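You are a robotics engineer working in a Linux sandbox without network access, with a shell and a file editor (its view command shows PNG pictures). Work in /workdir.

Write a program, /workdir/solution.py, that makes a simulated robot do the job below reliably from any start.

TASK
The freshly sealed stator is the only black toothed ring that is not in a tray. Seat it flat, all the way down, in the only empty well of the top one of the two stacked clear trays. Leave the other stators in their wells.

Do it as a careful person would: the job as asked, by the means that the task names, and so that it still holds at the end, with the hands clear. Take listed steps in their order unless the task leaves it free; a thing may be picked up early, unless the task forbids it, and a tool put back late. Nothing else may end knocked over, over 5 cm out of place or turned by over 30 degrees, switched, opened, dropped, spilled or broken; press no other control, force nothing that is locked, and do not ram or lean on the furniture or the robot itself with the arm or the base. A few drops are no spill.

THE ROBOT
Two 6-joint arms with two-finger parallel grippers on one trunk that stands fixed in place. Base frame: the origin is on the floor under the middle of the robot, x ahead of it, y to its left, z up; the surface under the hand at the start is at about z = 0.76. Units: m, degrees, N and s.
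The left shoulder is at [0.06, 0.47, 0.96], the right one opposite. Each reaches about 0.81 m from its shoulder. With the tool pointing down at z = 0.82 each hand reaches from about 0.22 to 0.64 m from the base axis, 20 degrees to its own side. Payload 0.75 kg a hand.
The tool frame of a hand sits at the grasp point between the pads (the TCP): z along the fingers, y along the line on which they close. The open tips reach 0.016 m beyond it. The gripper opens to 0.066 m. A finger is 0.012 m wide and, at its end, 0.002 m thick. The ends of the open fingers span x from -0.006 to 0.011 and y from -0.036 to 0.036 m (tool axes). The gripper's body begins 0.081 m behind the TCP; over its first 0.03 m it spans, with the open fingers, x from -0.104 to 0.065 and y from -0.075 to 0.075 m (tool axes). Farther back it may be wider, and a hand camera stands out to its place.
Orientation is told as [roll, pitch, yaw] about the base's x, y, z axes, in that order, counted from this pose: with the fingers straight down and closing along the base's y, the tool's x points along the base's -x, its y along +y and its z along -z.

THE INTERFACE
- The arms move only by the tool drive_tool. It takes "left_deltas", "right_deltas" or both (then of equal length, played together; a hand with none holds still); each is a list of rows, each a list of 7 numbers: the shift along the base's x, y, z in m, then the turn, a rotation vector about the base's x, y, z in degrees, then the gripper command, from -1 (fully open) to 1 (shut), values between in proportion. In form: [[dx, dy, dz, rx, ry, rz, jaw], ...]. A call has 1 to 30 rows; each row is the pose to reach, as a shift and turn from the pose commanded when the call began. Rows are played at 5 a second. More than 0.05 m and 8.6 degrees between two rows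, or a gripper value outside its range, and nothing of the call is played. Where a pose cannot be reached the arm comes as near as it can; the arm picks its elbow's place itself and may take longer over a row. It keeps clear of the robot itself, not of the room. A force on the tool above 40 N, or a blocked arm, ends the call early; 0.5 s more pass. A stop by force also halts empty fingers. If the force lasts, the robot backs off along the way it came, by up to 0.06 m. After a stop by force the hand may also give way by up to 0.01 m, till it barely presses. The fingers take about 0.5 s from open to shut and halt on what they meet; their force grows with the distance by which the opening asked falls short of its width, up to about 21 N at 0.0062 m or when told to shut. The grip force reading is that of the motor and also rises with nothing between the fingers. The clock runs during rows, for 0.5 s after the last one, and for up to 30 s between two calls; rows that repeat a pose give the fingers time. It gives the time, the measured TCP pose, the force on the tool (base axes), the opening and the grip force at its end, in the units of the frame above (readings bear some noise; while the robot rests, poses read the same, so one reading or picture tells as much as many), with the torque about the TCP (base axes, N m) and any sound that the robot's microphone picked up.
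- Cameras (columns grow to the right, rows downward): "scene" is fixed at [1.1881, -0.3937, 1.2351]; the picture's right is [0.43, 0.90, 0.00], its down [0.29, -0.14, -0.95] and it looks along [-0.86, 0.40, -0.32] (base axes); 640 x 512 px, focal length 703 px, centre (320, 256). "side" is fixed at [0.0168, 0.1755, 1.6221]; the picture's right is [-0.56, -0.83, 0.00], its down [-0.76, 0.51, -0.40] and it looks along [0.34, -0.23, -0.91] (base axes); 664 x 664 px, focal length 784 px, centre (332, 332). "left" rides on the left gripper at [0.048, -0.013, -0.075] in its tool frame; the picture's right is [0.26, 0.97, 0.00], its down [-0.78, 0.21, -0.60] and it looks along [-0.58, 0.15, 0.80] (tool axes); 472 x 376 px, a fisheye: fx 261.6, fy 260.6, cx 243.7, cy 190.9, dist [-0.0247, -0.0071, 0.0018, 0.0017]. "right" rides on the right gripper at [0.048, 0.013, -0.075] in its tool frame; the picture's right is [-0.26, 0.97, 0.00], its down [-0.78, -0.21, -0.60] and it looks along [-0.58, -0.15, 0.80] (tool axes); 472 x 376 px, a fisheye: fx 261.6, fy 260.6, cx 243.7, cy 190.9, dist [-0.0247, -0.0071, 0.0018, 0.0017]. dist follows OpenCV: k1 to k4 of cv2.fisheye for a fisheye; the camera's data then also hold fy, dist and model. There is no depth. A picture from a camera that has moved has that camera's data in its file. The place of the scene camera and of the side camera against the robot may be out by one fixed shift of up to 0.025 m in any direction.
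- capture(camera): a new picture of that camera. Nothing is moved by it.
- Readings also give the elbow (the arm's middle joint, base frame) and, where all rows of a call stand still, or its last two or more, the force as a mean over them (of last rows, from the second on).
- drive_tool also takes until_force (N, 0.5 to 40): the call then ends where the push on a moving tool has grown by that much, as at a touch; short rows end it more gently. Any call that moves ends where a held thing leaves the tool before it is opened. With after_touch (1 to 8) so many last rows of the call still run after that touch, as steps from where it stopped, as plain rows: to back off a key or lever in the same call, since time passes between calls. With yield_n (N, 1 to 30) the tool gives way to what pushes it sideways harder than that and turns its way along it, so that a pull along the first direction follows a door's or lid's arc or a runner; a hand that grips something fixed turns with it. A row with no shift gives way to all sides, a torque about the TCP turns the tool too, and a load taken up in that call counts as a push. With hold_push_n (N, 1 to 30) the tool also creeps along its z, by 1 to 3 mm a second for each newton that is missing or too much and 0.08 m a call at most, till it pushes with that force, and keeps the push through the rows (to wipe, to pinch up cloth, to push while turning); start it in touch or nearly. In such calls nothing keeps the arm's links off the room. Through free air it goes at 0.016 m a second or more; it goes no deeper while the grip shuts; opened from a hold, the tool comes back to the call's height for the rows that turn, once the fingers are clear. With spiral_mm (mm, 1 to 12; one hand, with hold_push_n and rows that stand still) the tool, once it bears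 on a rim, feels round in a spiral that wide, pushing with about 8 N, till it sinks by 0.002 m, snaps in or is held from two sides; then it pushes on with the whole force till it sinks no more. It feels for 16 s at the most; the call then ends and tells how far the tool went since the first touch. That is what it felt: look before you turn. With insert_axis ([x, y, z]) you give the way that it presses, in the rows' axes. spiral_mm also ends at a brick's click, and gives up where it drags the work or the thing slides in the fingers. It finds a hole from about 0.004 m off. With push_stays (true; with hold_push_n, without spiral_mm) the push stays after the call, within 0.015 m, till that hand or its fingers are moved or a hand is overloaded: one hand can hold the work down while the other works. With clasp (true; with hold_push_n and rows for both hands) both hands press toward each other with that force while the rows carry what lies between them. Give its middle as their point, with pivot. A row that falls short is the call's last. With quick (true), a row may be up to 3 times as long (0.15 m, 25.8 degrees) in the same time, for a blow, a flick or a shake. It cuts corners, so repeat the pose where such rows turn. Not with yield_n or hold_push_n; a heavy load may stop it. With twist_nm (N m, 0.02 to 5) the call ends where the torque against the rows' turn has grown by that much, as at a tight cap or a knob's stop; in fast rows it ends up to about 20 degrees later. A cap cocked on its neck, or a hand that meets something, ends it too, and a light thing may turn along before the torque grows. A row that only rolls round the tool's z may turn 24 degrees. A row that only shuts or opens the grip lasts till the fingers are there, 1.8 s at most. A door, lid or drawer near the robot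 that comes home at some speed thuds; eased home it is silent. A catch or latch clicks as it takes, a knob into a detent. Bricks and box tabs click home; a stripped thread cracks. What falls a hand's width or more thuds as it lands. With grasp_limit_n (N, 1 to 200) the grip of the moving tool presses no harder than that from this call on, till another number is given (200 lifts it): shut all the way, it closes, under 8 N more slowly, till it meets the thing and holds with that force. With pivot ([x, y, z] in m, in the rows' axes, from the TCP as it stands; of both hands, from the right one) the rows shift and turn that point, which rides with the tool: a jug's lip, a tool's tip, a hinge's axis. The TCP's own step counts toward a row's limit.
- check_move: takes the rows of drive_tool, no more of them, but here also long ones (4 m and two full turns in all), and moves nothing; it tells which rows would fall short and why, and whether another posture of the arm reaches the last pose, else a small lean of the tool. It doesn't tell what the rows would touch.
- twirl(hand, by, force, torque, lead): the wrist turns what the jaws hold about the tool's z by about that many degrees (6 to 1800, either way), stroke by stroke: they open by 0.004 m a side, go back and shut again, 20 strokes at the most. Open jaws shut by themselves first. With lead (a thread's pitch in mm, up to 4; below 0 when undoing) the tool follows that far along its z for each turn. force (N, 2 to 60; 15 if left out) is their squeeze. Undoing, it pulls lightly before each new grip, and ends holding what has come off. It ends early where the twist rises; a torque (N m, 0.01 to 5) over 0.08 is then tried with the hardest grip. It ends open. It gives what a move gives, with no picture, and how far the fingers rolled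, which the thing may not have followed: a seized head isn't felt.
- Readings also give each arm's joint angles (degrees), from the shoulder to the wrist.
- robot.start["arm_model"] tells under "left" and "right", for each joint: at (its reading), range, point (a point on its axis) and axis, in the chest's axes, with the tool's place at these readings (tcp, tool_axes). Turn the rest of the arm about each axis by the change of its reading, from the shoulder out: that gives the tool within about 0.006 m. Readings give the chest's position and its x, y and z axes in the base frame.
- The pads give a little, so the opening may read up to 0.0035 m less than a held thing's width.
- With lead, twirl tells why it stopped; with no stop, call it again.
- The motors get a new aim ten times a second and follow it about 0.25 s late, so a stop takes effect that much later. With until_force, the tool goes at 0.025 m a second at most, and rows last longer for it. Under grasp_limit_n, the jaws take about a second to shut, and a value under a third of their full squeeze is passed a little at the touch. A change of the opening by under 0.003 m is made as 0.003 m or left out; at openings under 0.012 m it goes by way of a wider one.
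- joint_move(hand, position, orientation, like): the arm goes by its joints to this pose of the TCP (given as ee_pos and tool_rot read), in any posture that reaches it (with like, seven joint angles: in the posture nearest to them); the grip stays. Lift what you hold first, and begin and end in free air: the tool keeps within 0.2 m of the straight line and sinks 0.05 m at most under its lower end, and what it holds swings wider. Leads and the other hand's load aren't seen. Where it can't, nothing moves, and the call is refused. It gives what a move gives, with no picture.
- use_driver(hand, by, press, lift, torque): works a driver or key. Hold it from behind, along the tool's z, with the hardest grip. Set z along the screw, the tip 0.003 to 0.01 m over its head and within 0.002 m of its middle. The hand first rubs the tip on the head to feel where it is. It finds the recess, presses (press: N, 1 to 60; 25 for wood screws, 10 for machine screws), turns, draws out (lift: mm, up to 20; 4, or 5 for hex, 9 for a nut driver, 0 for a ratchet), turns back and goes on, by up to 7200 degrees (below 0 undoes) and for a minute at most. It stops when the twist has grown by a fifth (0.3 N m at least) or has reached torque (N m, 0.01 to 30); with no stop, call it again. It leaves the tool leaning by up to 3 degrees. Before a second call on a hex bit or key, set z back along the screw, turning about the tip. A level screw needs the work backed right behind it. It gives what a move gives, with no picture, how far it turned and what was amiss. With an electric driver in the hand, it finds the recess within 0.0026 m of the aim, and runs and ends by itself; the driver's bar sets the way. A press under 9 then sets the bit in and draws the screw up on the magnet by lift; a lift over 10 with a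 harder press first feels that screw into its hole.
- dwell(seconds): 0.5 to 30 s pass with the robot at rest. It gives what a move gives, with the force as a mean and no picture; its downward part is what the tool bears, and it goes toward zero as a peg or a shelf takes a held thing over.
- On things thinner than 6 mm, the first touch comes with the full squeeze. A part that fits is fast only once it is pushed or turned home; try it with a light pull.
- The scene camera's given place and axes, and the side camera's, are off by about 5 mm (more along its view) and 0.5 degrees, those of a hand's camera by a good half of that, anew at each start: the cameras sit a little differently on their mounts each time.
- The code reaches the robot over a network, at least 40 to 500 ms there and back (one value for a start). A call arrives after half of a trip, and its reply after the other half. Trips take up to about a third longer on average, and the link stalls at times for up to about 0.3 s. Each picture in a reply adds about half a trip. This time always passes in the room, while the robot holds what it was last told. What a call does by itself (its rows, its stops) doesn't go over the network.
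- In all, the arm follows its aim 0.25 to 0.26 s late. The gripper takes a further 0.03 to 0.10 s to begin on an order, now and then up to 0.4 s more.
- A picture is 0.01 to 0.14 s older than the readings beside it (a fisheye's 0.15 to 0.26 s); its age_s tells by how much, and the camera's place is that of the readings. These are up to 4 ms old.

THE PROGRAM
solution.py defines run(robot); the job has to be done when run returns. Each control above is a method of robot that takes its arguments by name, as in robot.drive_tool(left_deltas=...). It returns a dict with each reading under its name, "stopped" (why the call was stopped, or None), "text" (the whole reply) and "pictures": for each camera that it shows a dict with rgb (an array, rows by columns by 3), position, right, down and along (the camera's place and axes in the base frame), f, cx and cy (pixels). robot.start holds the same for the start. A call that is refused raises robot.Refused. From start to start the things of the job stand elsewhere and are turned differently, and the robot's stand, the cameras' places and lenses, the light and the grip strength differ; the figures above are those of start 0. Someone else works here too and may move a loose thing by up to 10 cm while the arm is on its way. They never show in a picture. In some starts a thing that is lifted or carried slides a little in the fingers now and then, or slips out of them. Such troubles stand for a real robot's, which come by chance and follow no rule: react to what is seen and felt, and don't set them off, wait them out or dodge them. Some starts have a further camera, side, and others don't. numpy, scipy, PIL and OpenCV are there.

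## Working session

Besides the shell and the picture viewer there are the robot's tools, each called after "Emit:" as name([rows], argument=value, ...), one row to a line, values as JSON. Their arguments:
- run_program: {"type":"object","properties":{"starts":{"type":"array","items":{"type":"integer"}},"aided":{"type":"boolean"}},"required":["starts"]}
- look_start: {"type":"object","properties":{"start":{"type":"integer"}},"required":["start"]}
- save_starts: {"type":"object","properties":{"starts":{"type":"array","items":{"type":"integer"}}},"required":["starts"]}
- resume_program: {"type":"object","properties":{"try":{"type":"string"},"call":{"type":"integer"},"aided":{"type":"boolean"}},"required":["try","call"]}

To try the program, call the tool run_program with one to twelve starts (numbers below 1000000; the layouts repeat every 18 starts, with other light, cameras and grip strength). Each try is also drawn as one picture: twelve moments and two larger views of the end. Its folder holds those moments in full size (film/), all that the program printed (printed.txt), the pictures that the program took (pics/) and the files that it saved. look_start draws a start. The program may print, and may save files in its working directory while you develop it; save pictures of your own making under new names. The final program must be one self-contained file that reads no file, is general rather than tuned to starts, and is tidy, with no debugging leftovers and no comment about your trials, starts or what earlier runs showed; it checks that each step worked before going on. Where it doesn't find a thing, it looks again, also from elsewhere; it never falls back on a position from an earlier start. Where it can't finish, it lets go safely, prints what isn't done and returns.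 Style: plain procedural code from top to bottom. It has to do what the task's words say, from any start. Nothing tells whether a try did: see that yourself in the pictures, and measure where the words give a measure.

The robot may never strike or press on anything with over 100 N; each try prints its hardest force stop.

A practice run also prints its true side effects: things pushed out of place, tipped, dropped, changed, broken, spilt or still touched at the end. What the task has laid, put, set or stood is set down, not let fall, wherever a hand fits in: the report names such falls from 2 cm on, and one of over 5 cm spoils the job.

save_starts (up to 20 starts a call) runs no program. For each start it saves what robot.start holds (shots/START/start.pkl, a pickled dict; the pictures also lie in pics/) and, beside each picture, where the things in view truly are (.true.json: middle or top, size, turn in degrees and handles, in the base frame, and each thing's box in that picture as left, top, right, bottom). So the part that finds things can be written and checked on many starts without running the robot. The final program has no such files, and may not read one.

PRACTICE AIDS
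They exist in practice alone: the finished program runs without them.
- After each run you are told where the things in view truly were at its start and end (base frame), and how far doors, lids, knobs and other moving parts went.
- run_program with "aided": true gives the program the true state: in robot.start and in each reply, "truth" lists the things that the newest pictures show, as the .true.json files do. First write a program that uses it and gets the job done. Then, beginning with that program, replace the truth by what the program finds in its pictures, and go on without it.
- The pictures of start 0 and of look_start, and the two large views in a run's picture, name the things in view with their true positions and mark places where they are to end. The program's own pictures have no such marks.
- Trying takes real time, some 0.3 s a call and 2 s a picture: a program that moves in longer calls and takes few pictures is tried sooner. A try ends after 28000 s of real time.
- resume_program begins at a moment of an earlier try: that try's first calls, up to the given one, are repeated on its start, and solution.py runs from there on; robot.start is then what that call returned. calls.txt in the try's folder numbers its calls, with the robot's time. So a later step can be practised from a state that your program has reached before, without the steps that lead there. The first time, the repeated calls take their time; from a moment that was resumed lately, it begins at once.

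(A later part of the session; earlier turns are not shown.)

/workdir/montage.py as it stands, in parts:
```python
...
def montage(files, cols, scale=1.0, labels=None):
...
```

View /workdir/tmp/m.png

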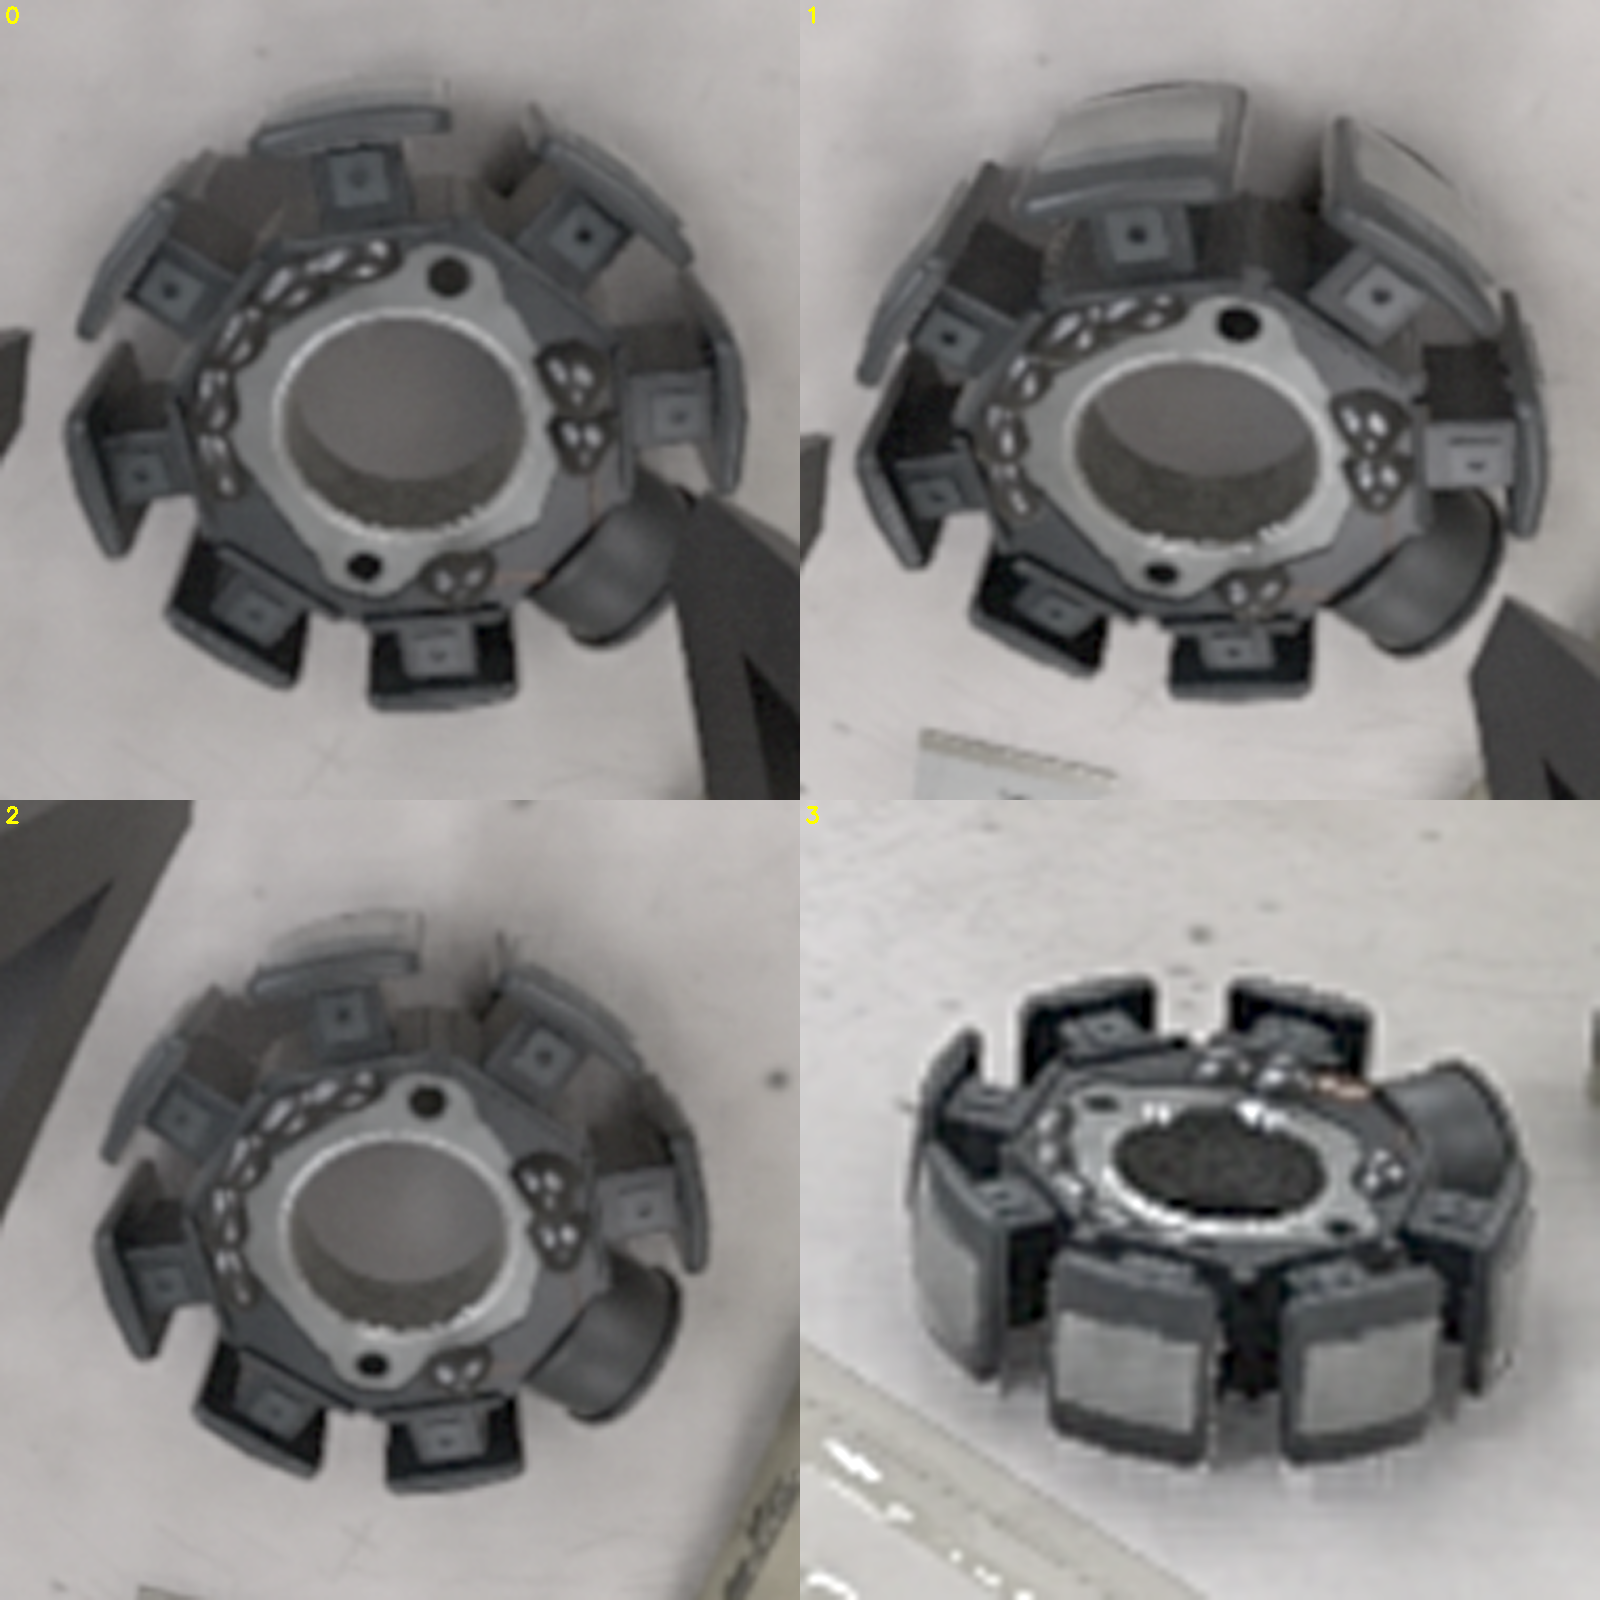

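View /workdir/tmp/z.png

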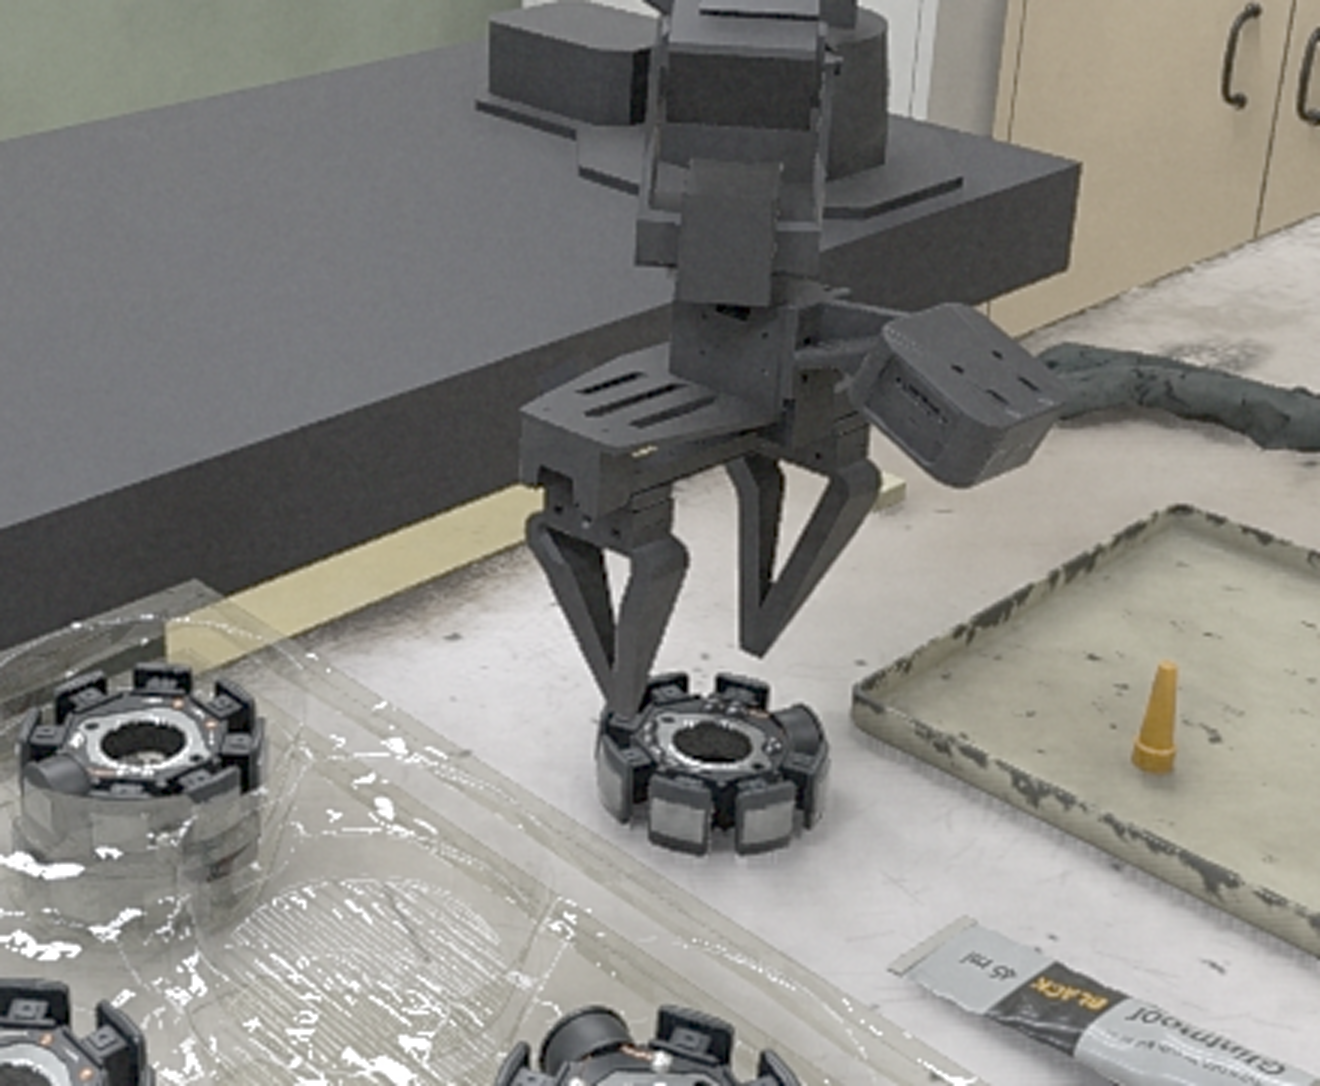

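```bash
cd /workdir; cat > lib.py <<'E'
import numpy as np, cv2, json, pickle
from scipy.spatial.transform import Rotation as Rot
def load(path):
    p=json.load(open(path+'.json')); p={k:(np.array(v) if isinstance(v,list) else v) for k,v in p.items()}
    p['rgb']=cv2.imread(path+'.png')[:,:,::-1].copy(); return p
def axes(p): return np.array([p['right'],p['down'],p['along']],float).T
def pix(p,q):
    q=np.asarray(q,float)
    if 'dist' in p:
        r=np.hypot(q[...,0],q[...,1])+1e-12; t=np.arctan2(r,q[...,2]); k=p['dist']; t2=t*t
        s=t*(1+t2*(k[0]+t2*(k[1]+t2*(k[2]+t2*k[3]))))/r
    else: s=1/np.maximum(q[...,2],1e-6)
    return np.stack([p['f']*s*q[...,0]+p['cx'],p.get('fy',p['f'])*s*q[...,1]+p['cy']],-1)
def proj(p,P): return pix(p,(np.asarray(P)-p['position'])@axes(p))
def ortho(p,c,z,half,res):
    g=np.arange(-half,half,res); X,Y=np.meshgrid(g,-g)
    uv=proj(p,np.stack([X+c[0],Y+c[1],0*X+z],-1)).astype(np.float32)
    return cv2.remap(p['rgb'],uv[...,0],uv[...,1],cv2.INTER_CUBIC)
def gam(i,g=0.6): return ((i/255.)**g*255).astype(np.uint8)
E
python3 -c "
from lib import *; from montage import montage
d='runs/002_start2/pics/'
ims=[]
for n in ['010_left','019_left','024_left','000_side']:
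    p=load(d+n); o=gam(ortho(p,(0.378,0.071),0.784,0.055,0.000125))[:,:,::-1].copy()
    for k in range(0,880,80):
        cv2.line(o,(k+40,0),(k+40,15),(0,255,0));cv2.line(o,(0,k+40),(15,k+40),(0,255,0))
    cv2.drawMarker(o,(440,440),(0,0,255))
    ims.append(o)
cv2.imwrite('tmp/m.png',montage(ims,2))
"
```

```text
(no output)
```

View /workdir/tmp/m.png

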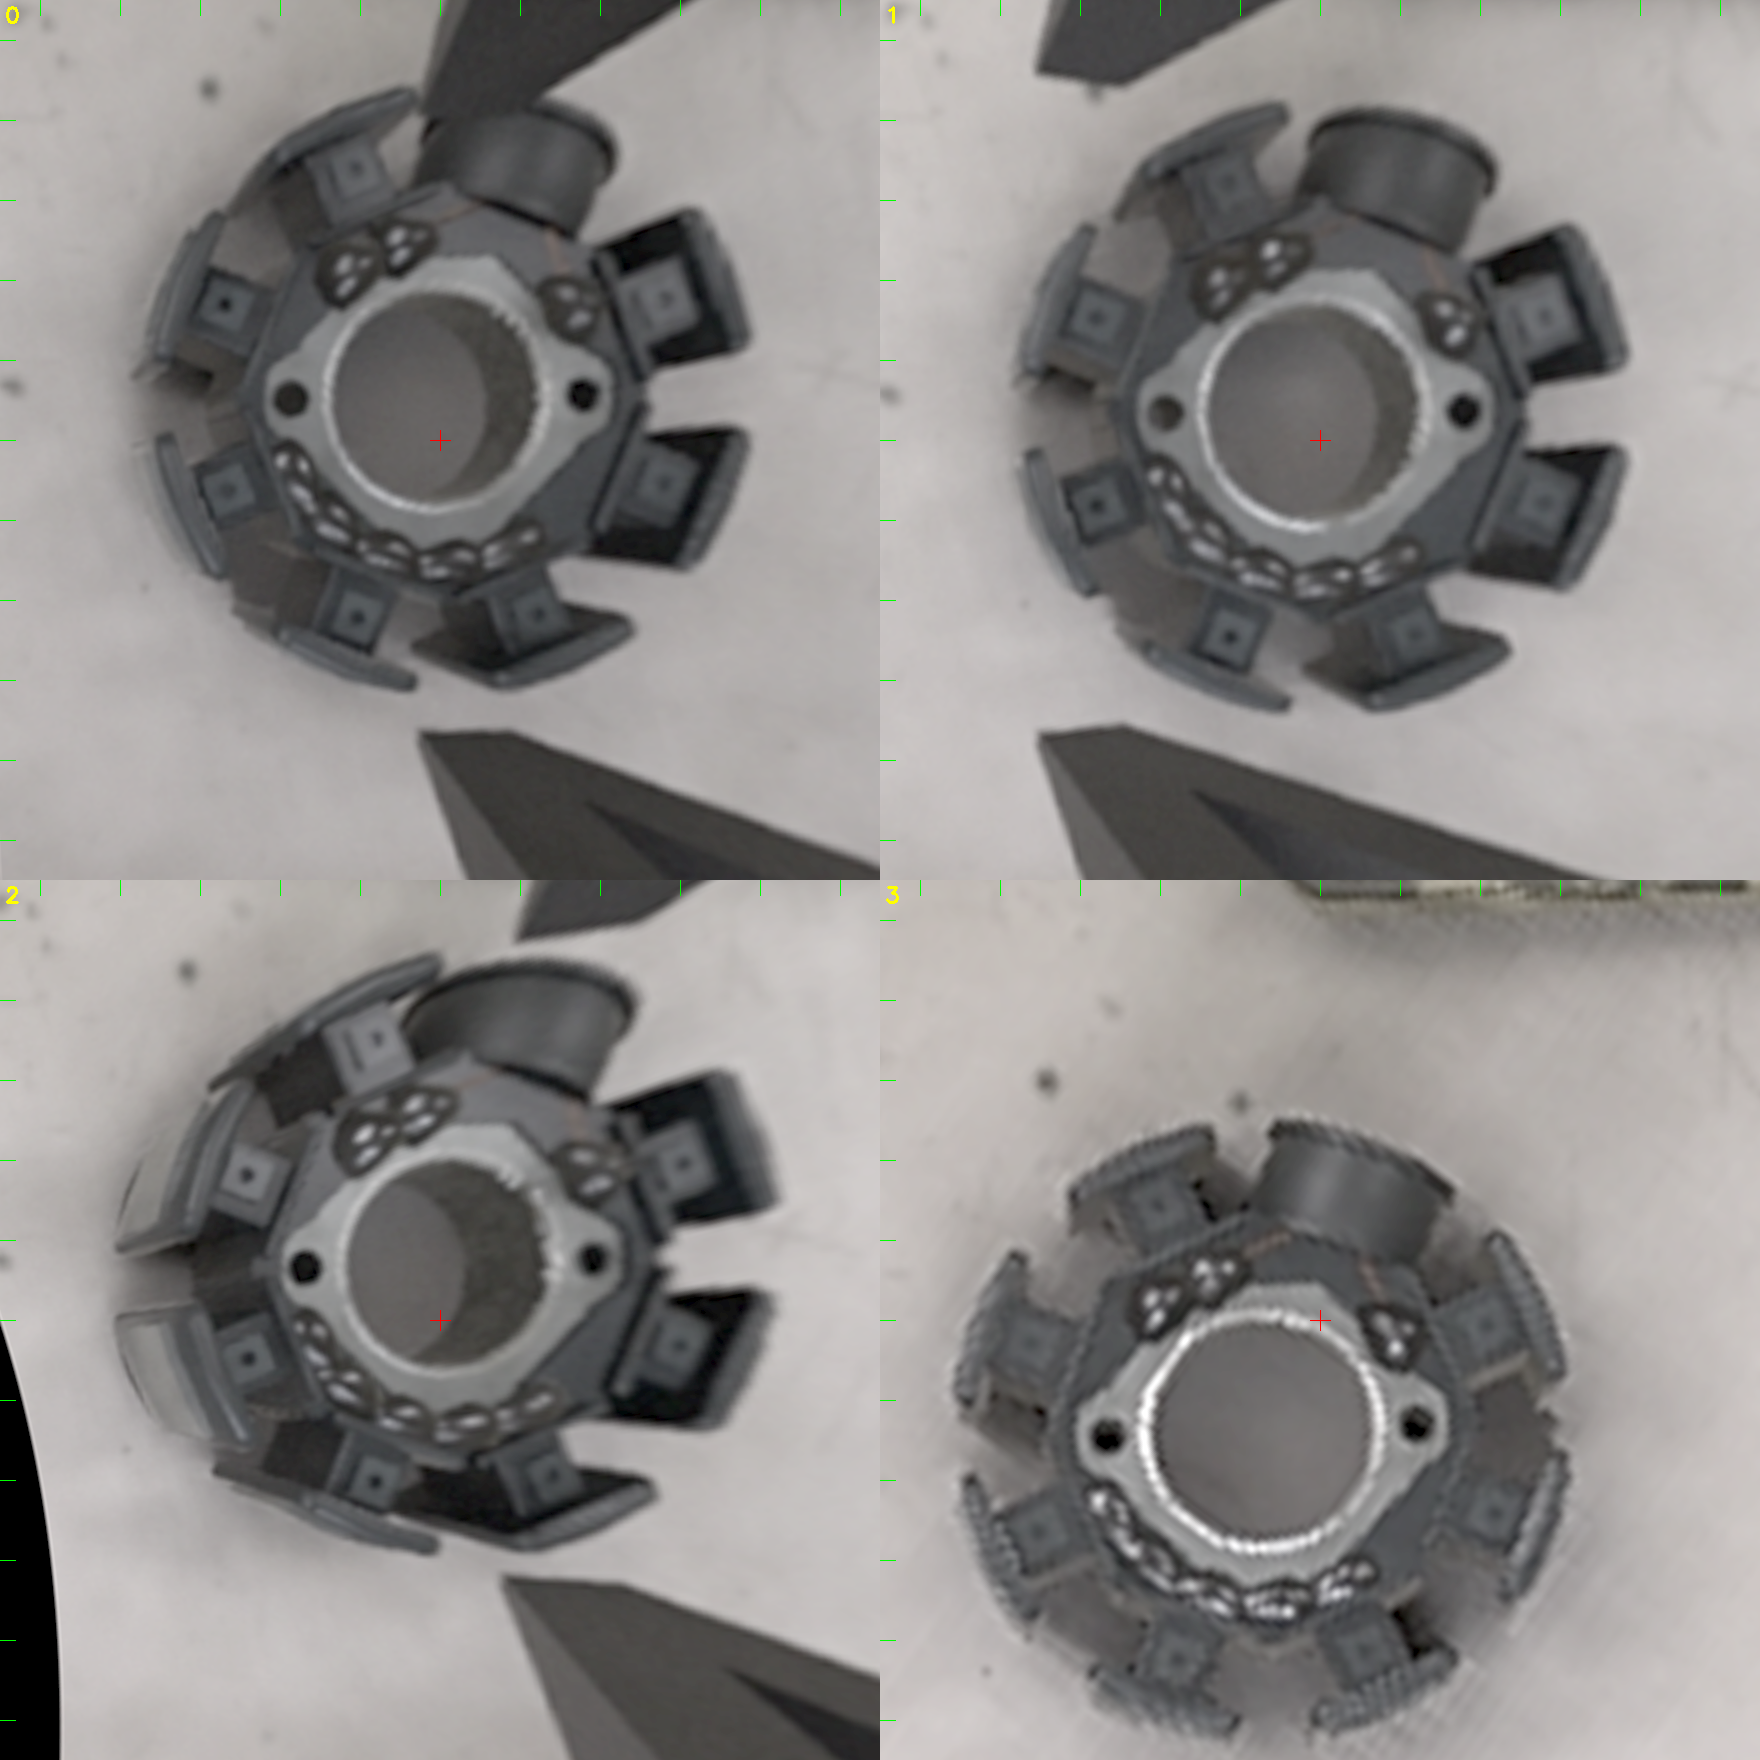

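```bash
cd /workdir; cat > model.py <<'E'
from lib import *
import time
P0=dict(bore=14.0,plate=17.0,hole_r=19.2,hole=2.2,ear=4.0,flat=25.0,zh=22.0,zc=20.0,core=5.3,shoe_in=37.3,shoe_w=11.0,coil=11.3,coil_out=38.5,steel_hi=20.,steel_lo=4.,zb=4.)
RES=0.5; HALF=64
def slices(P,step=2.0):
    g=np.arange(-HALF,HALF+RES/2,RES); x,y=np.meshgrid(g,g); r=np.hypot(x,y); a=np.arctan2(y,x)
    f=(a+np.pi/8)%(np.pi/4)-np.pi/8; u,v=r*np.cos(f),np.abs(r*np.sin(f)); wound=np.abs(a)<np.pi/8
    ins=lambda *d: np.clip(np.min(d,0)/RES+0.5,0,1)
    e=a+np.radians(67.5); ex,ey=np.abs(r*np.cos(e)),np.abs(r*np.sin(e)); ear=np.hypot(ex-P['hole_r'],ey)
    hub=ins(P['flat']-u,r-P['bore'])
    k=(P['plate']-P['ear'])/P['hole_r']
    plate=np.maximum(np.maximum(ins(P['plate']-r),ins(P['ear']-ear)),ins(P['plate']-P.get('slope',0.7)*ex-np.sqrt(1-P.get('slope',0.7)**2)*ey,P['hole_r']-ex,ex-10))*ins(ear-P['hole'])*hub
    hole=ins(P['hole']-ear)
    shoe=ins(r-P['shoe_in'],40-r,P['shoe_w']-v)*~wound
    core=ins(P['core']-v,38-u,u-P['flat']+1)*~wound
    zs=np.r_[np.linspace(26,P['zh'],3)[:-1],P['zh'],np.linspace(P['zc'],0,11)]
    out=[]
    for i,z in enumerate(zs):
        c=np.zeros(x.shape+(8,),np.float32) # dark side, top, silver, steel, borewall, coil, coretop, hole
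        coil=ins(P['coil']-np.hypot(v,z-13),P['coil_out']-u,u-P['flat'])*wound
        c[...,5]=coil
        st=shoe*ins(r-39)*np.clip((P['steel_hi']-z)/2+.5,0,1)*np.clip((z-P['steel_lo'])/2+.5,0,1)
        c[...,1 if i==0 else 0]+=shoe-st; c[...,3]=st
        if i==2: c[...,2]=plate; c[...,7]=hole; c[...,1]+=np.clip(hub-plate-hole,0,1)
        w=np.clip((z-P['zb'])/2+.5,0,1)
        if i>2:
            bw=hub*ins(P['bore']+3-r); c[...,4]=bw*w; c[...,0]+=(hub-bw)*w
            c[...,6 if i==3 else 0]+=core*(1-shoe)*(1-hub)*w
        out.append((z/1000,c,np.clip(c.sum(-1),0,1)))
    ground=np.stack([np.clip((30-r)/12+.5,0,1),1/(1+np.exp((r-38)/3)),1/(1+np.exp((r-46)/5)),1+0*r,x/64,y/64],-1).astype(np.float32)
    return out,ground
def view(p,q,n,half=0.058):
    d=np.linalg.norm(q); z=q/d; x=np.cross([0,1,0],z); x/=np.linalg.norm(x); V=np.array([x,np.cross(z,x),z])
    f=n/2/(half/d); K=np.array([[f,0,(n-1)/2],[0,f,(n-1)/2],[0,0,1]])@V
    j,i=np.meshgrid(np.arange(n),np.arange(n)); rays=np.stack([j,i,1+0*j],-1)@np.linalg.inv(K).T
    uv=pix(p,rays).astype(np.float32)
    g=p['rgb'].astype(np.float32).mean(2)
    im=cv2.remap(g,uv[...,0],uv[...,1],cv2.INTER_CUBIC)
    ok=(uv[...,0]>1)&(uv[...,0]<g.shape[1]-2)&(uv[...,1]>1)&(uv[...,1]<g.shape[0]-2)&(np.hypot(j-n/2,i-n/2)<n/2)
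    if 'mask' in p: ok&=cv2.remap(p['mask'],uv[...,0],uv[...,1],cv2.INTER_NEAREST)==0
    return K,np.sqrt(np.clip(im,0,255)),ok
A=np.array([[RES/1000,0,-HALF/1000],[0,RES/1000,-HALF/1000],[0,0,1]])
def warp(c,K,R,t,z,n):
    H=K@np.c_[R[:,0],R[:,1],t+R[:,2]*(z-0.013)]@A
    if c.ndim==3 and c.shape[2]>4: return np.dstack([cv2.warpPerspective(np.ascontiguousarray(c[...,k:k+4]),H,(n,n),borderMode=cv2.BORDER_REPLICATE) for k in range(0,c.shape[2],4)])
    return cv2.warpPerspective(c,H,(n,n),borderMode=cv2.BORDER_REPLICATE)
def basis(M,K,R,t,n,s):
    S,G=M; T=np.ones((n,n),np.float32); B=0
    for z,c,a in S:
        B=B+T[...,None]*warp(c,K,R,t,z,n); T=T*(1-warp(a,K,R,t,z,n))
    return cv2.GaussianBlur(np.dstack([B,T[...,None]*warp(G,K,R,t,0,n)]),(0,0),s)
def shade(M,co):
    S,G=M; return [(z,np.dstack([c@co[:8],a]).astype(np.float32)) for z,c,a in S],(G@co[8:]).astype(np.float32)
def render(C,K,R,t,n,s):
    S,G=C; I=warp(G,K,R,t,0,n)
    for z,c in S[::-1]:
        w=warp(c,K,R,t,z,n); I=I*(1-w[...,1])+w[...,0]
    return cv2.GaussianBlur(I,(0,0),s)
def step(R,t,d): return Rot.from_rotvec(R@d[3:]).as_matrix()@R, t+d[:3]
def fit(M,p,R,t,n=160,blurs=(4,4,4,2.5,2.5,2.5,1.5,1.5,1,1,1,1)):
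    K,im,ok=view(p,t,n)
    for s in blurs:
        I=cv2.GaussianBlur(im,(0,0),s)[ok]; s2=np.hypot(s,0.9)
        B=basis(M,K,R,t,n,s2)[ok]; w=np.ones(len(I))
        for _ in range(3):
            co=np.linalg.lstsq(B*w[:,None],I*w,rcond=None)[0]; e=I-B@co; w=1/np.sqrt(1+(e/0.7)**2)
        C=shade(M,co); I0=render(C,K,R,t,n,s2); h=np.array([3e-4]*3+[0.01]*3)
        J=np.stack([(render(C,K,*step(R,t,np.eye(6)[k]*h[k]),n,s2)-I0)[ok]/h[k] for k in range(6)],1)
        d=np.linalg.lstsq(np.c_[J,B]*w[:,None],e*w,rcond=None)[0][:6]
        R,t=step(R,t,d)
    return R,t,np.sqrt(np.mean(e**2)),co,(cv2.GaussianBlur(im,(0,0),s),I0,ok)
def guess(p,c,yaw):
    Rc=axes(p); return Rc.T@Rot.from_euler('z',yaw,degrees=True).as_matrix(),Rc.T@(np.array(c)-p['position'])
E
cat > t1.py <<'E'
from model import *; from montage import montage
d='runs/002_start2/pics/'; M=slices(P0); ims=[]
for n in ['003_left','006_left','008_left','010_left','019_left','021_left','024_left','000_side','000_scene']:
    p=load(d+n); R,t=guess(p,(0.378,0.071,0.773),70)
    t0=time.time()
    R,t,*_=fit(M,p,R,t,80,(4,)*8)
    R,t,e,co,(a,b,ok)=fit(M,p,R,t)
    print(n,(axes(p)@t+p['position']).round(4),Rot.from_matrix(axes(p)@R).as_euler('zyx',degrees=True).round(1),round(e,3),co.round(1),time.time()-t0)
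    ims.append(cv2.cvtColor(np.clip(np.hstack([a*ok,b])*18,0,255).astype(np.uint8),cv2.COLOR_GRAY2BGR))
cv2.imwrite('tmp/m.png',montage(ims,3,2))
E
python3 t1.py
```

```text
003_left [0.3814 0.0821 0.754 ] [71.2 -4.4 12.1] 0.772 [ 6.   7.1 10.   1.3  8.5  6.3  6.1  8.3  2.5 -4.3 -3.  12.5 -0.1 -0.2] 1.565671443939209
006_left [0.3807 0.0806 0.7634] [68.3 -1.4  4.6] 0.696 [ 5.4  7.1 11.4 15.9  7.   6.4  6.4  3.3  2.3 -5.2 -1.6 12.8 -0.4 -0. ] 1.5134642124176025
008_left [0.382  0.0789 0.7654] [68.3 -1.   4.1] 1.299 [ 5.   7.1 11.3 13.7  6.8  6.3  6.4  2.5  2.3 -6.2 -0.6 12.7 -0.4 -0.1] 1.4120595455169678
010_left [0.382  0.0782 0.7664] [68.3  0.5  3.3] 1.84 [ 4.2  6.2 10.1 11.5  5.7  5.2  5.5  1.2  1.4 -5.9 -0.1 11.5 -0.3 -0.1] 1.3800828456878662
019_left [0.3792 0.0755 0.7696] [68.4  4.4  3.3] 1.909 [ 5.1  6.6 10.5 13.7  6.8  5.3  5.8  2.2  0.7 -6.7  1.7 11.7 -0.3 -0.5] 1.3536262512207031
021_left [0.3801 0.0751 0.7675] [68.1  0.8  2.6] 1.464 [ 4.2  6.4 10.4 11.   6.1  5.2  5.6  1.5  2.1 -6.5  0.1 11.7 -0.1 -0.3] 1.3434948921203613
024_left [0.3863 0.08   0.7672] [69.5  1.1  2.9] 1.694 [ 3.8  6.9 10.9 10.1  5.4  5.4  5.9  1.2 -0.6 -5.4  1.1 11.9 -0.2 -0.5] 1.3539092540740967
000_side [0.3749 0.0685 0.7481] [70.5  0.5  1.9] 1.457 [10.2  7.1  7.3  0.7  5.5  9.1  6.6 10.5  4.  -7.2 -0.9 12.3  0.  -0. ] 1.3460335731506348
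000_scene [0.374  0.0676 0.7589] [ 68.9 -10.4   6.5] 1.673 [ 5.6  7.3  7.   9.9  5.8 10.6  6.   9.6 -3.9 -4.7 -2.8 12.6 -0.7  0.7] 1.2925713062286377
```

View /workdir/tmp/m.png

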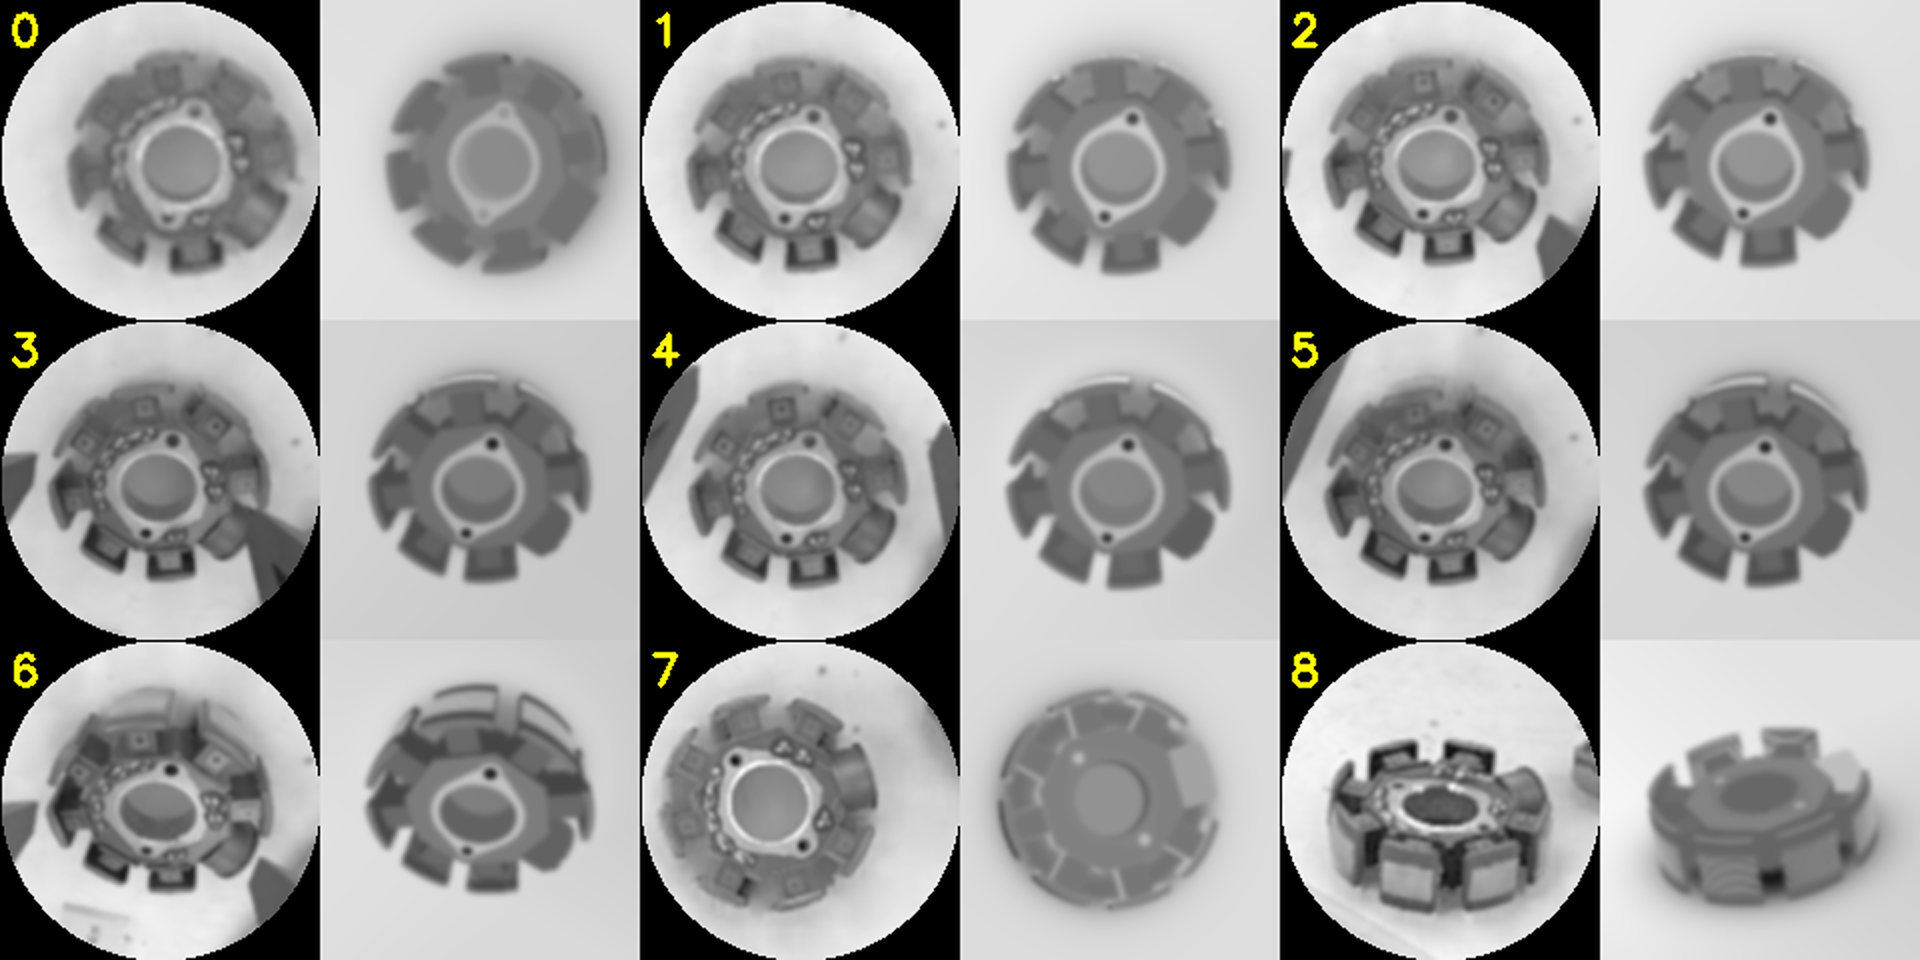

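```bash
cd /workdir; cat > solution.py <<'E'
import numpy as np, pickle
from scipy.spatial.transform import Rotation as Rot

def run(robot):
    log=[]
    s=robot.start
    cmd={h:[np.array(s[h+'_ee_pos']),Rot.from_euler('xyz',s[h+'_tool_rot'],degrees=True)] for h in ('left','right')}
    def go(h,p,rpy,jaw=-1,hold=2,**k):
        p=np.array(p,float);R=Rot.from_euler('xyz',rpy,degrees=True)
        d=p-cmd[h][0]; w=(R*cmd[h][1].inv()).as_rotvec(degrees=True)
        n=int(max(np.ceil(np.linalg.norm(d)/0.025),np.ceil(np.linalg.norm(w)/6),2))
        rows=[list(d*(i+1)/n)+list(w*(i+1)/n)+[jaw] for i in range(n)]
        rows+= [rows[-1]]*hold
        r=robot.drive_tool(**{h+'_deltas':rows},**k)
        cmd[h]=[p,R]
        log.append((h,p,rpy,{k:v for k,v in r.items() if k!='pictures'}))
        return r
    rng=np.random.default_rng(0)
    go('left',[0.3,0.3,1.0],[0,0,0])
    for c in ([0.36,-0.13,0.93],[0.28,0.0,0.92]):
        c=np.array(c)
        for i in range(25):
            go('right',c+rng.uniform(-1,1,3)*0.03,rng.uniform(-1,1,3)*[6,6,20]+[0,0,30])
    p=np.array([0.38,-0.12,0.93])
    for ax in range(3):
        for sg in (1,-1):
            for i in range(10):
                p=p+np.eye(3)[ax]*sg*0.003
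                go('right',p,[0,0,0])
    for i in range(4): go('right',p,[0,0,0],hold=10)
    go('right',[0.3,-0.3,1.0],[0,0,0])
    for c in ([0.3,0.1,0.93],):
        c=np.array(c)
        for i in range(25):
            go('left',c+rng.uniform(-1,1,3)*0.03,rng.uniform(-1,1,3)*[6,6,20]+[0,0,-30])
    for h,sg in (('right',1),('left',-1)):
      for tgt in ([0.3,0.08,0.79],[0.3,0.12,0.79],[0.45,0.0,0.82],[0.5,-0.05,0.82],[0.3,0.06,0.92],[0.3,0.06,1.0]):
        d=np.array(tgt)*[1,sg,1]-cmd[h][0]
        print(h,tgt,robot.check_move(**{h+'_deltas':[list(d)+[0,0,0,-1]]}))
    pickle.dump((s['arm_model'],log),open('log.pkl','wb'))
E
```

```text
(no output)
```

Emit:
run_program(starts=[2,5])

```text
start 2: the program ran to its end; ended at 234 s after 153 calls; force stops 0; side effects: none; picture: runs/003_start2/film.png
truly, at the start (base frame, m): sealed stator middle [0.378, 0.071, 0.773], turned 70.0 degrees; upper tray empty well top [0.4, -0.104, 0.789], turned -90.0 degrees; bare stator middle [0.29, -0.225, 0.802], turned -90.0 degrees; bare stator middle [0.29, -0.104, 0.802], turned -90.0 degrees; bare stator middle [0.4, -0.223, 0.802], turned -90.0 degrees; bare stator middle [0.288, -0.106, 0.774], turned -109.0 degrees; upper stator tray middle [0.454, -0.225, 0.805], turned -90.0 degrees; bare stator middle [0.29, -0.343, 0.802], turned -90.0 degrees; lower stator tray middle [0.453, -0.226, 0.778], turned -90.0 degrees; bare stator middle [0.4, -0.343, 0.802], turned -90.0 degrees; bare stator middle [0.508, -0.226, 0.802], turned -165.0 degrees; bare stator middle [0.51, -0.105, 0.802], turned 160.0 degrees; bare stator middle [0.289, -0.346, 0.774], turned 165.0 degrees; bare stator middle [0.399, -0.346, 0.774], turned -144.0 degrees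; bare stator middle [0.509, -0.225, 0.774], turned 130.0 degrees; bare stator middle [0.508, -0.105, 0.774], turned -7.0 degrees
truly, at the end (base frame, m): sealed stator middle [0.378, 0.071, 0.773], turned 70.0 degrees; upper tray empty well top [0.4, -0.104, 0.789], turned -90.0 degrees; bare stator middle [0.29, -0.343, 0.802], turned -90.0 degrees; bare stator middle [0.29, -0.225, 0.802], turned -90.0 degrees; bare stator middle [0.4, -0.343, 0.802], turned -90.0 degrees; bare stator middle [0.289, -0.346, 0.774], turned 165.0 degrees; bare stator middle [0.4, -0.223, 0.802], turned -90.0 degrees; nozzle cap middle [0.47, 0.2, 0.784], turned -90.0 degrees; grooved block middle [0.27, 0.3, 0.765], turned -90.0 degrees; bare stator middle [0.399, -0.346, 0.774], turned -144.0 degrees; bare stator middle [0.29, -0.104, 0.802], turned -90.0 degrees; upper stator tray middle [0.454, -0.225, 0.805], turned -90.0 degrees; bare stator middle [0.288, -0.106, 0.774], turned -109.0 degrees; drip pan middle [0.478, 0.26, 0.768], turned -89.0 degrees; lower stator tray middle [0.453, -0.226, 0.778], turned -90.0 degrees; bare stator middle [0.51, -0.345, 0.802], turned 70.0 degrees
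hes the last pose from here; it does with the tool turned by [15.0, 0.0, 0.0] degrees about the base axes)', 'right hand would fall short': 'row 1 (row 1: the arm would meet the other arm; short by 0.018 m and 0.0 degrees; no clear posture reaches the last pose from here; it does with the tool turned by [15.0, 0.0, 0.0] degrees about the base axes)', 'pictures': {}}
right [0.3, 0.06, 1.0] {'stopped': None, 'text': 'right hand would fall short: row 1 (row 1: the arm would meet the other arm; short by 0.049 m and 0.0 degrees; no clear posture reaches the last pose from here; it does with the tool turned by [30.0, 0.0, 0.0] degrees about the base axes)', 'right hand would fall short': 'row 1 (row 1: the arm would meet the other arm; short by 0.049 m and 0.0 degrees; no clear posture reaches the last pose from here; it does with the tool turned by [30.0, 0.0, 0.0] degrees about the base axes)', 'pictures': {}}
left [0.3, 0.08, 0.79] {'stopped': None, 'text': 'every row is in reach', 'every row is in reach': '', 'pictures': {}}
left [0.3, 0.12, 0.79] {'stopped': None, 'text': 'left hand would fall short: row 1 (row 1: joint 2 at its end (1 is at the shoulder); short by 0.022 m and 0.0 degrees; no clear posture reaches the last pose from here; it does with the tool turned by [-21.0, -22.0, 1.0] degrees about the base axes)', 'left hand would fall short': 'row 1 (row 1: joint 2 at its end (1 is at the shoulder); short by 0.022 m and 0.0 degrees; no clear posture reaches the last pose from here; it does with the tool turned by [-21.0, -22.0, 1.0] degrees about the base axes)', 'pictures': {}}
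left [0.45, 0.0, 0.82] {'stopped': None, 'text': 'every row is in reach', 'every row is in reach': '', 'pictures': {}}
left [0.5, -0.05, 0.82] {'stopped': None, 'text': 'every row is in reach', 'every row is in reach': '', 'pictures': {}}
left [0.3, 0.06, 0.92] {'stopped': None, 'text': 'every row is in reach', 'every row is in reach': '', 'pictures': {}}
left [0.3, 0.06, 1.0] {'stopped': None, 'text': 'left hand would fall short: row 1 (row 1: the arm is stretched; short by 0.015 m and 0.0 degrees; no clear posture reaches the last pose from here; it does with the tool turned by [-21.0, -22.0, 1.0] degrees about the base axes)', 'left hand would fall short': 'row 1 (row 1: the arm is stretched; short by 0.015 m and 0.0 degrees; no clear posture reaches the last pose from here; it does with the tool turned by [-21.0, -22.0, 1.0] degrees about the base axes)', 'pictures': {}}

start 5: the program ran to its end; ended at 272 s after 153 calls; force stops 0; side effects: none; picture: runs/003_start5/film.png
truly, at the start (base frame, m): sealed stator middle [0.234, 0.134, 0.773], turned -5.0 degrees; upper tray empty well top [0.4, -0.104, 0.789], turned -90.0 degrees; bare stator middle [0.29, -0.104, 0.802], turned -90.0 degrees; bare stator middle [0.288, -0.106, 0.774], turned -109.0 degrees; bare stator middle [0.29, -0.225, 0.802], turned -90.0 degrees; bare stator middle [0.4, -0.223, 0.802], turned -90.0 degrees; bare stator middle [0.51, -0.105, 0.802], turned 160.0 degrees; upper stator tray middle [0.455, -0.224, 0.805], turned -90.0 degrees; bare stator middle [0.508, -0.105, 0.774], turned -7.0 degrees; lower stator tray middle [0.454, -0.226, 0.778], turned -90.0 degrees; bare stator middle [0.508, -0.225, 0.802], turned -165.0 degrees; bare stator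 middle [0.509, -0.225, 0.774], turned 130.0 degrees; bare stator middle [0.29, -0.343, 0.802], turned -90.0 degrees; bare stator middle [0.4, -0.343, 0.802], turned -90.0 degrees; bare stator middle [0.289, -0.346, 0.774], turned 165.0 degrees; bare stator middle [0.399, -0.346, 0.774], turned -144.0 degrees
truly, at the end (base frame, m): sealed stator middle [0.234, 0.134, 0.773], turned -5.0 degrees; upper tray empty well top [0.4, -0.104, 0.789], turned -90.0 degrees; bare stator middle [0.29, -0.343, 0.802], turned -90.0 degrees; bare stator middle [0.29, -0.225, 0.802], turned -90.0 degrees; bare stator middle [0.4, -0.343, 0.802], turned -90.0 degrees; bare stator middle [0.289, -0.346, 0.774], turned 165.0 degrees; bare stator middle [0.4, -0.223, 0.802], turned -90.0 degrees; nozzle cap middle [0.47, 0.2, 0.784], turned -90.0 degrees; grooved block middle [0.27, 0.3, 0.765], turned -90.0 degrees; bare stator middle [0.399, -0.346, 0.774], turned -144.0 degrees; bare stator middle [0.29, -0.104, 0.802], turned -90.0 degrees; upper stator tray middle [0.455, -0.224, 0.805], turned -90.0 degrees; bare stator middle [0.288, -0.106, 0.774], turned -109.0 degrees; drip pan middle [0.477, 0.26, 0.768], turned -88.0 degrees; lower stator tray middle [0.454, -0.226, 0.778], turned -90.0 degrees; bare stator middle [0.51, -0.345, 0.802], turned 70.0 degrees
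hes the last pose from here; it does with the tool turned by [15.0, 0.0, 0.0] degrees about the base axes)', 'right hand would fall short': 'row 1 (row 1: the arm would meet the other arm; short by 0.019 m and 0.0 degrees; no clear posture reaches the last pose from here; it does with the tool turned by [15.0, 0.0, 0.0] degrees about the base axes)', 'pictures': {}}
right [0.3, 0.06, 1.0] {'stopped': None, 'text': 'right hand would fall short: row 1 (row 1: the arm would meet the other arm; short by 0.052 m and 0.0 degrees; no clear posture reaches the last pose from here; it does with the tool turned by [30.0, 0.0, 0.0] degrees about the base axes)', 'right hand would fall short': 'row 1 (row 1: the arm would meet the other arm; short by 0.052 m and 0.0 degrees; no clear posture reaches the last pose from here; it does with the tool turned by [30.0, 0.0, 0.0] degrees about the base axes)', 'pictures': {}}
left [0.3, 0.08, 0.79] {'stopped': None, 'text': 'every row is in reach', 'every row is in reach': '', 'pictures': {}}
left [0.3, 0.12, 0.79] {'stopped': None, 'text': 'left hand would fall short: row 1 (row 1: joint 2 at its end (1 is at the shoulder); short by 0.021 m and 0.0 degrees; no clear posture reaches the last pose from here; it does with the tool turned by [-21.0, -22.0, 1.0] degrees about the base axes)', 'left hand would fall short': 'row 1 (row 1: joint 2 at its end (1 is at the shoulder); short by 0.021 m and 0.0 degrees; no clear posture reaches the last pose from here; it does with the tool turned by [-21.0, -22.0, 1.0] degrees about the base axes)', 'pictures': {}}
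left [0.45, 0.0, 0.82] {'stopped': None, 'text': 'every row is in reach', 'every row is in reach': '', 'pictures': {}}
left [0.5, -0.05, 0.82] {'stopped': None, 'text': 'every row is in reach', 'every row is in reach': '', 'pictures': {}}
left [0.3, 0.06, 0.92] {'stopped': None, 'text': 'every row is in reach', 'every row is in reach': '', 'pictures': {}}
left [0.3, 0.06, 1.0] {'stopped': None, 'text': 'left hand would fall short: row 1 (row 1: the arm is stretched; short by 0.014 m and 0.0 degrees; no clear posture reaches the last pose from here; it does with the tool turned by [-21.0, -22.0, 1.0] degrees about the base axes)', 'left hand would fall short': 'row 1 (row 1: the arm is stretched; short by 0.014 m and 0.0 degrees; no clear posture reaches the last pose from here; it does with the tool turned by [-21.0, -22.0, 1.0] degrees about the base axes)', 'pictures': {}}
```

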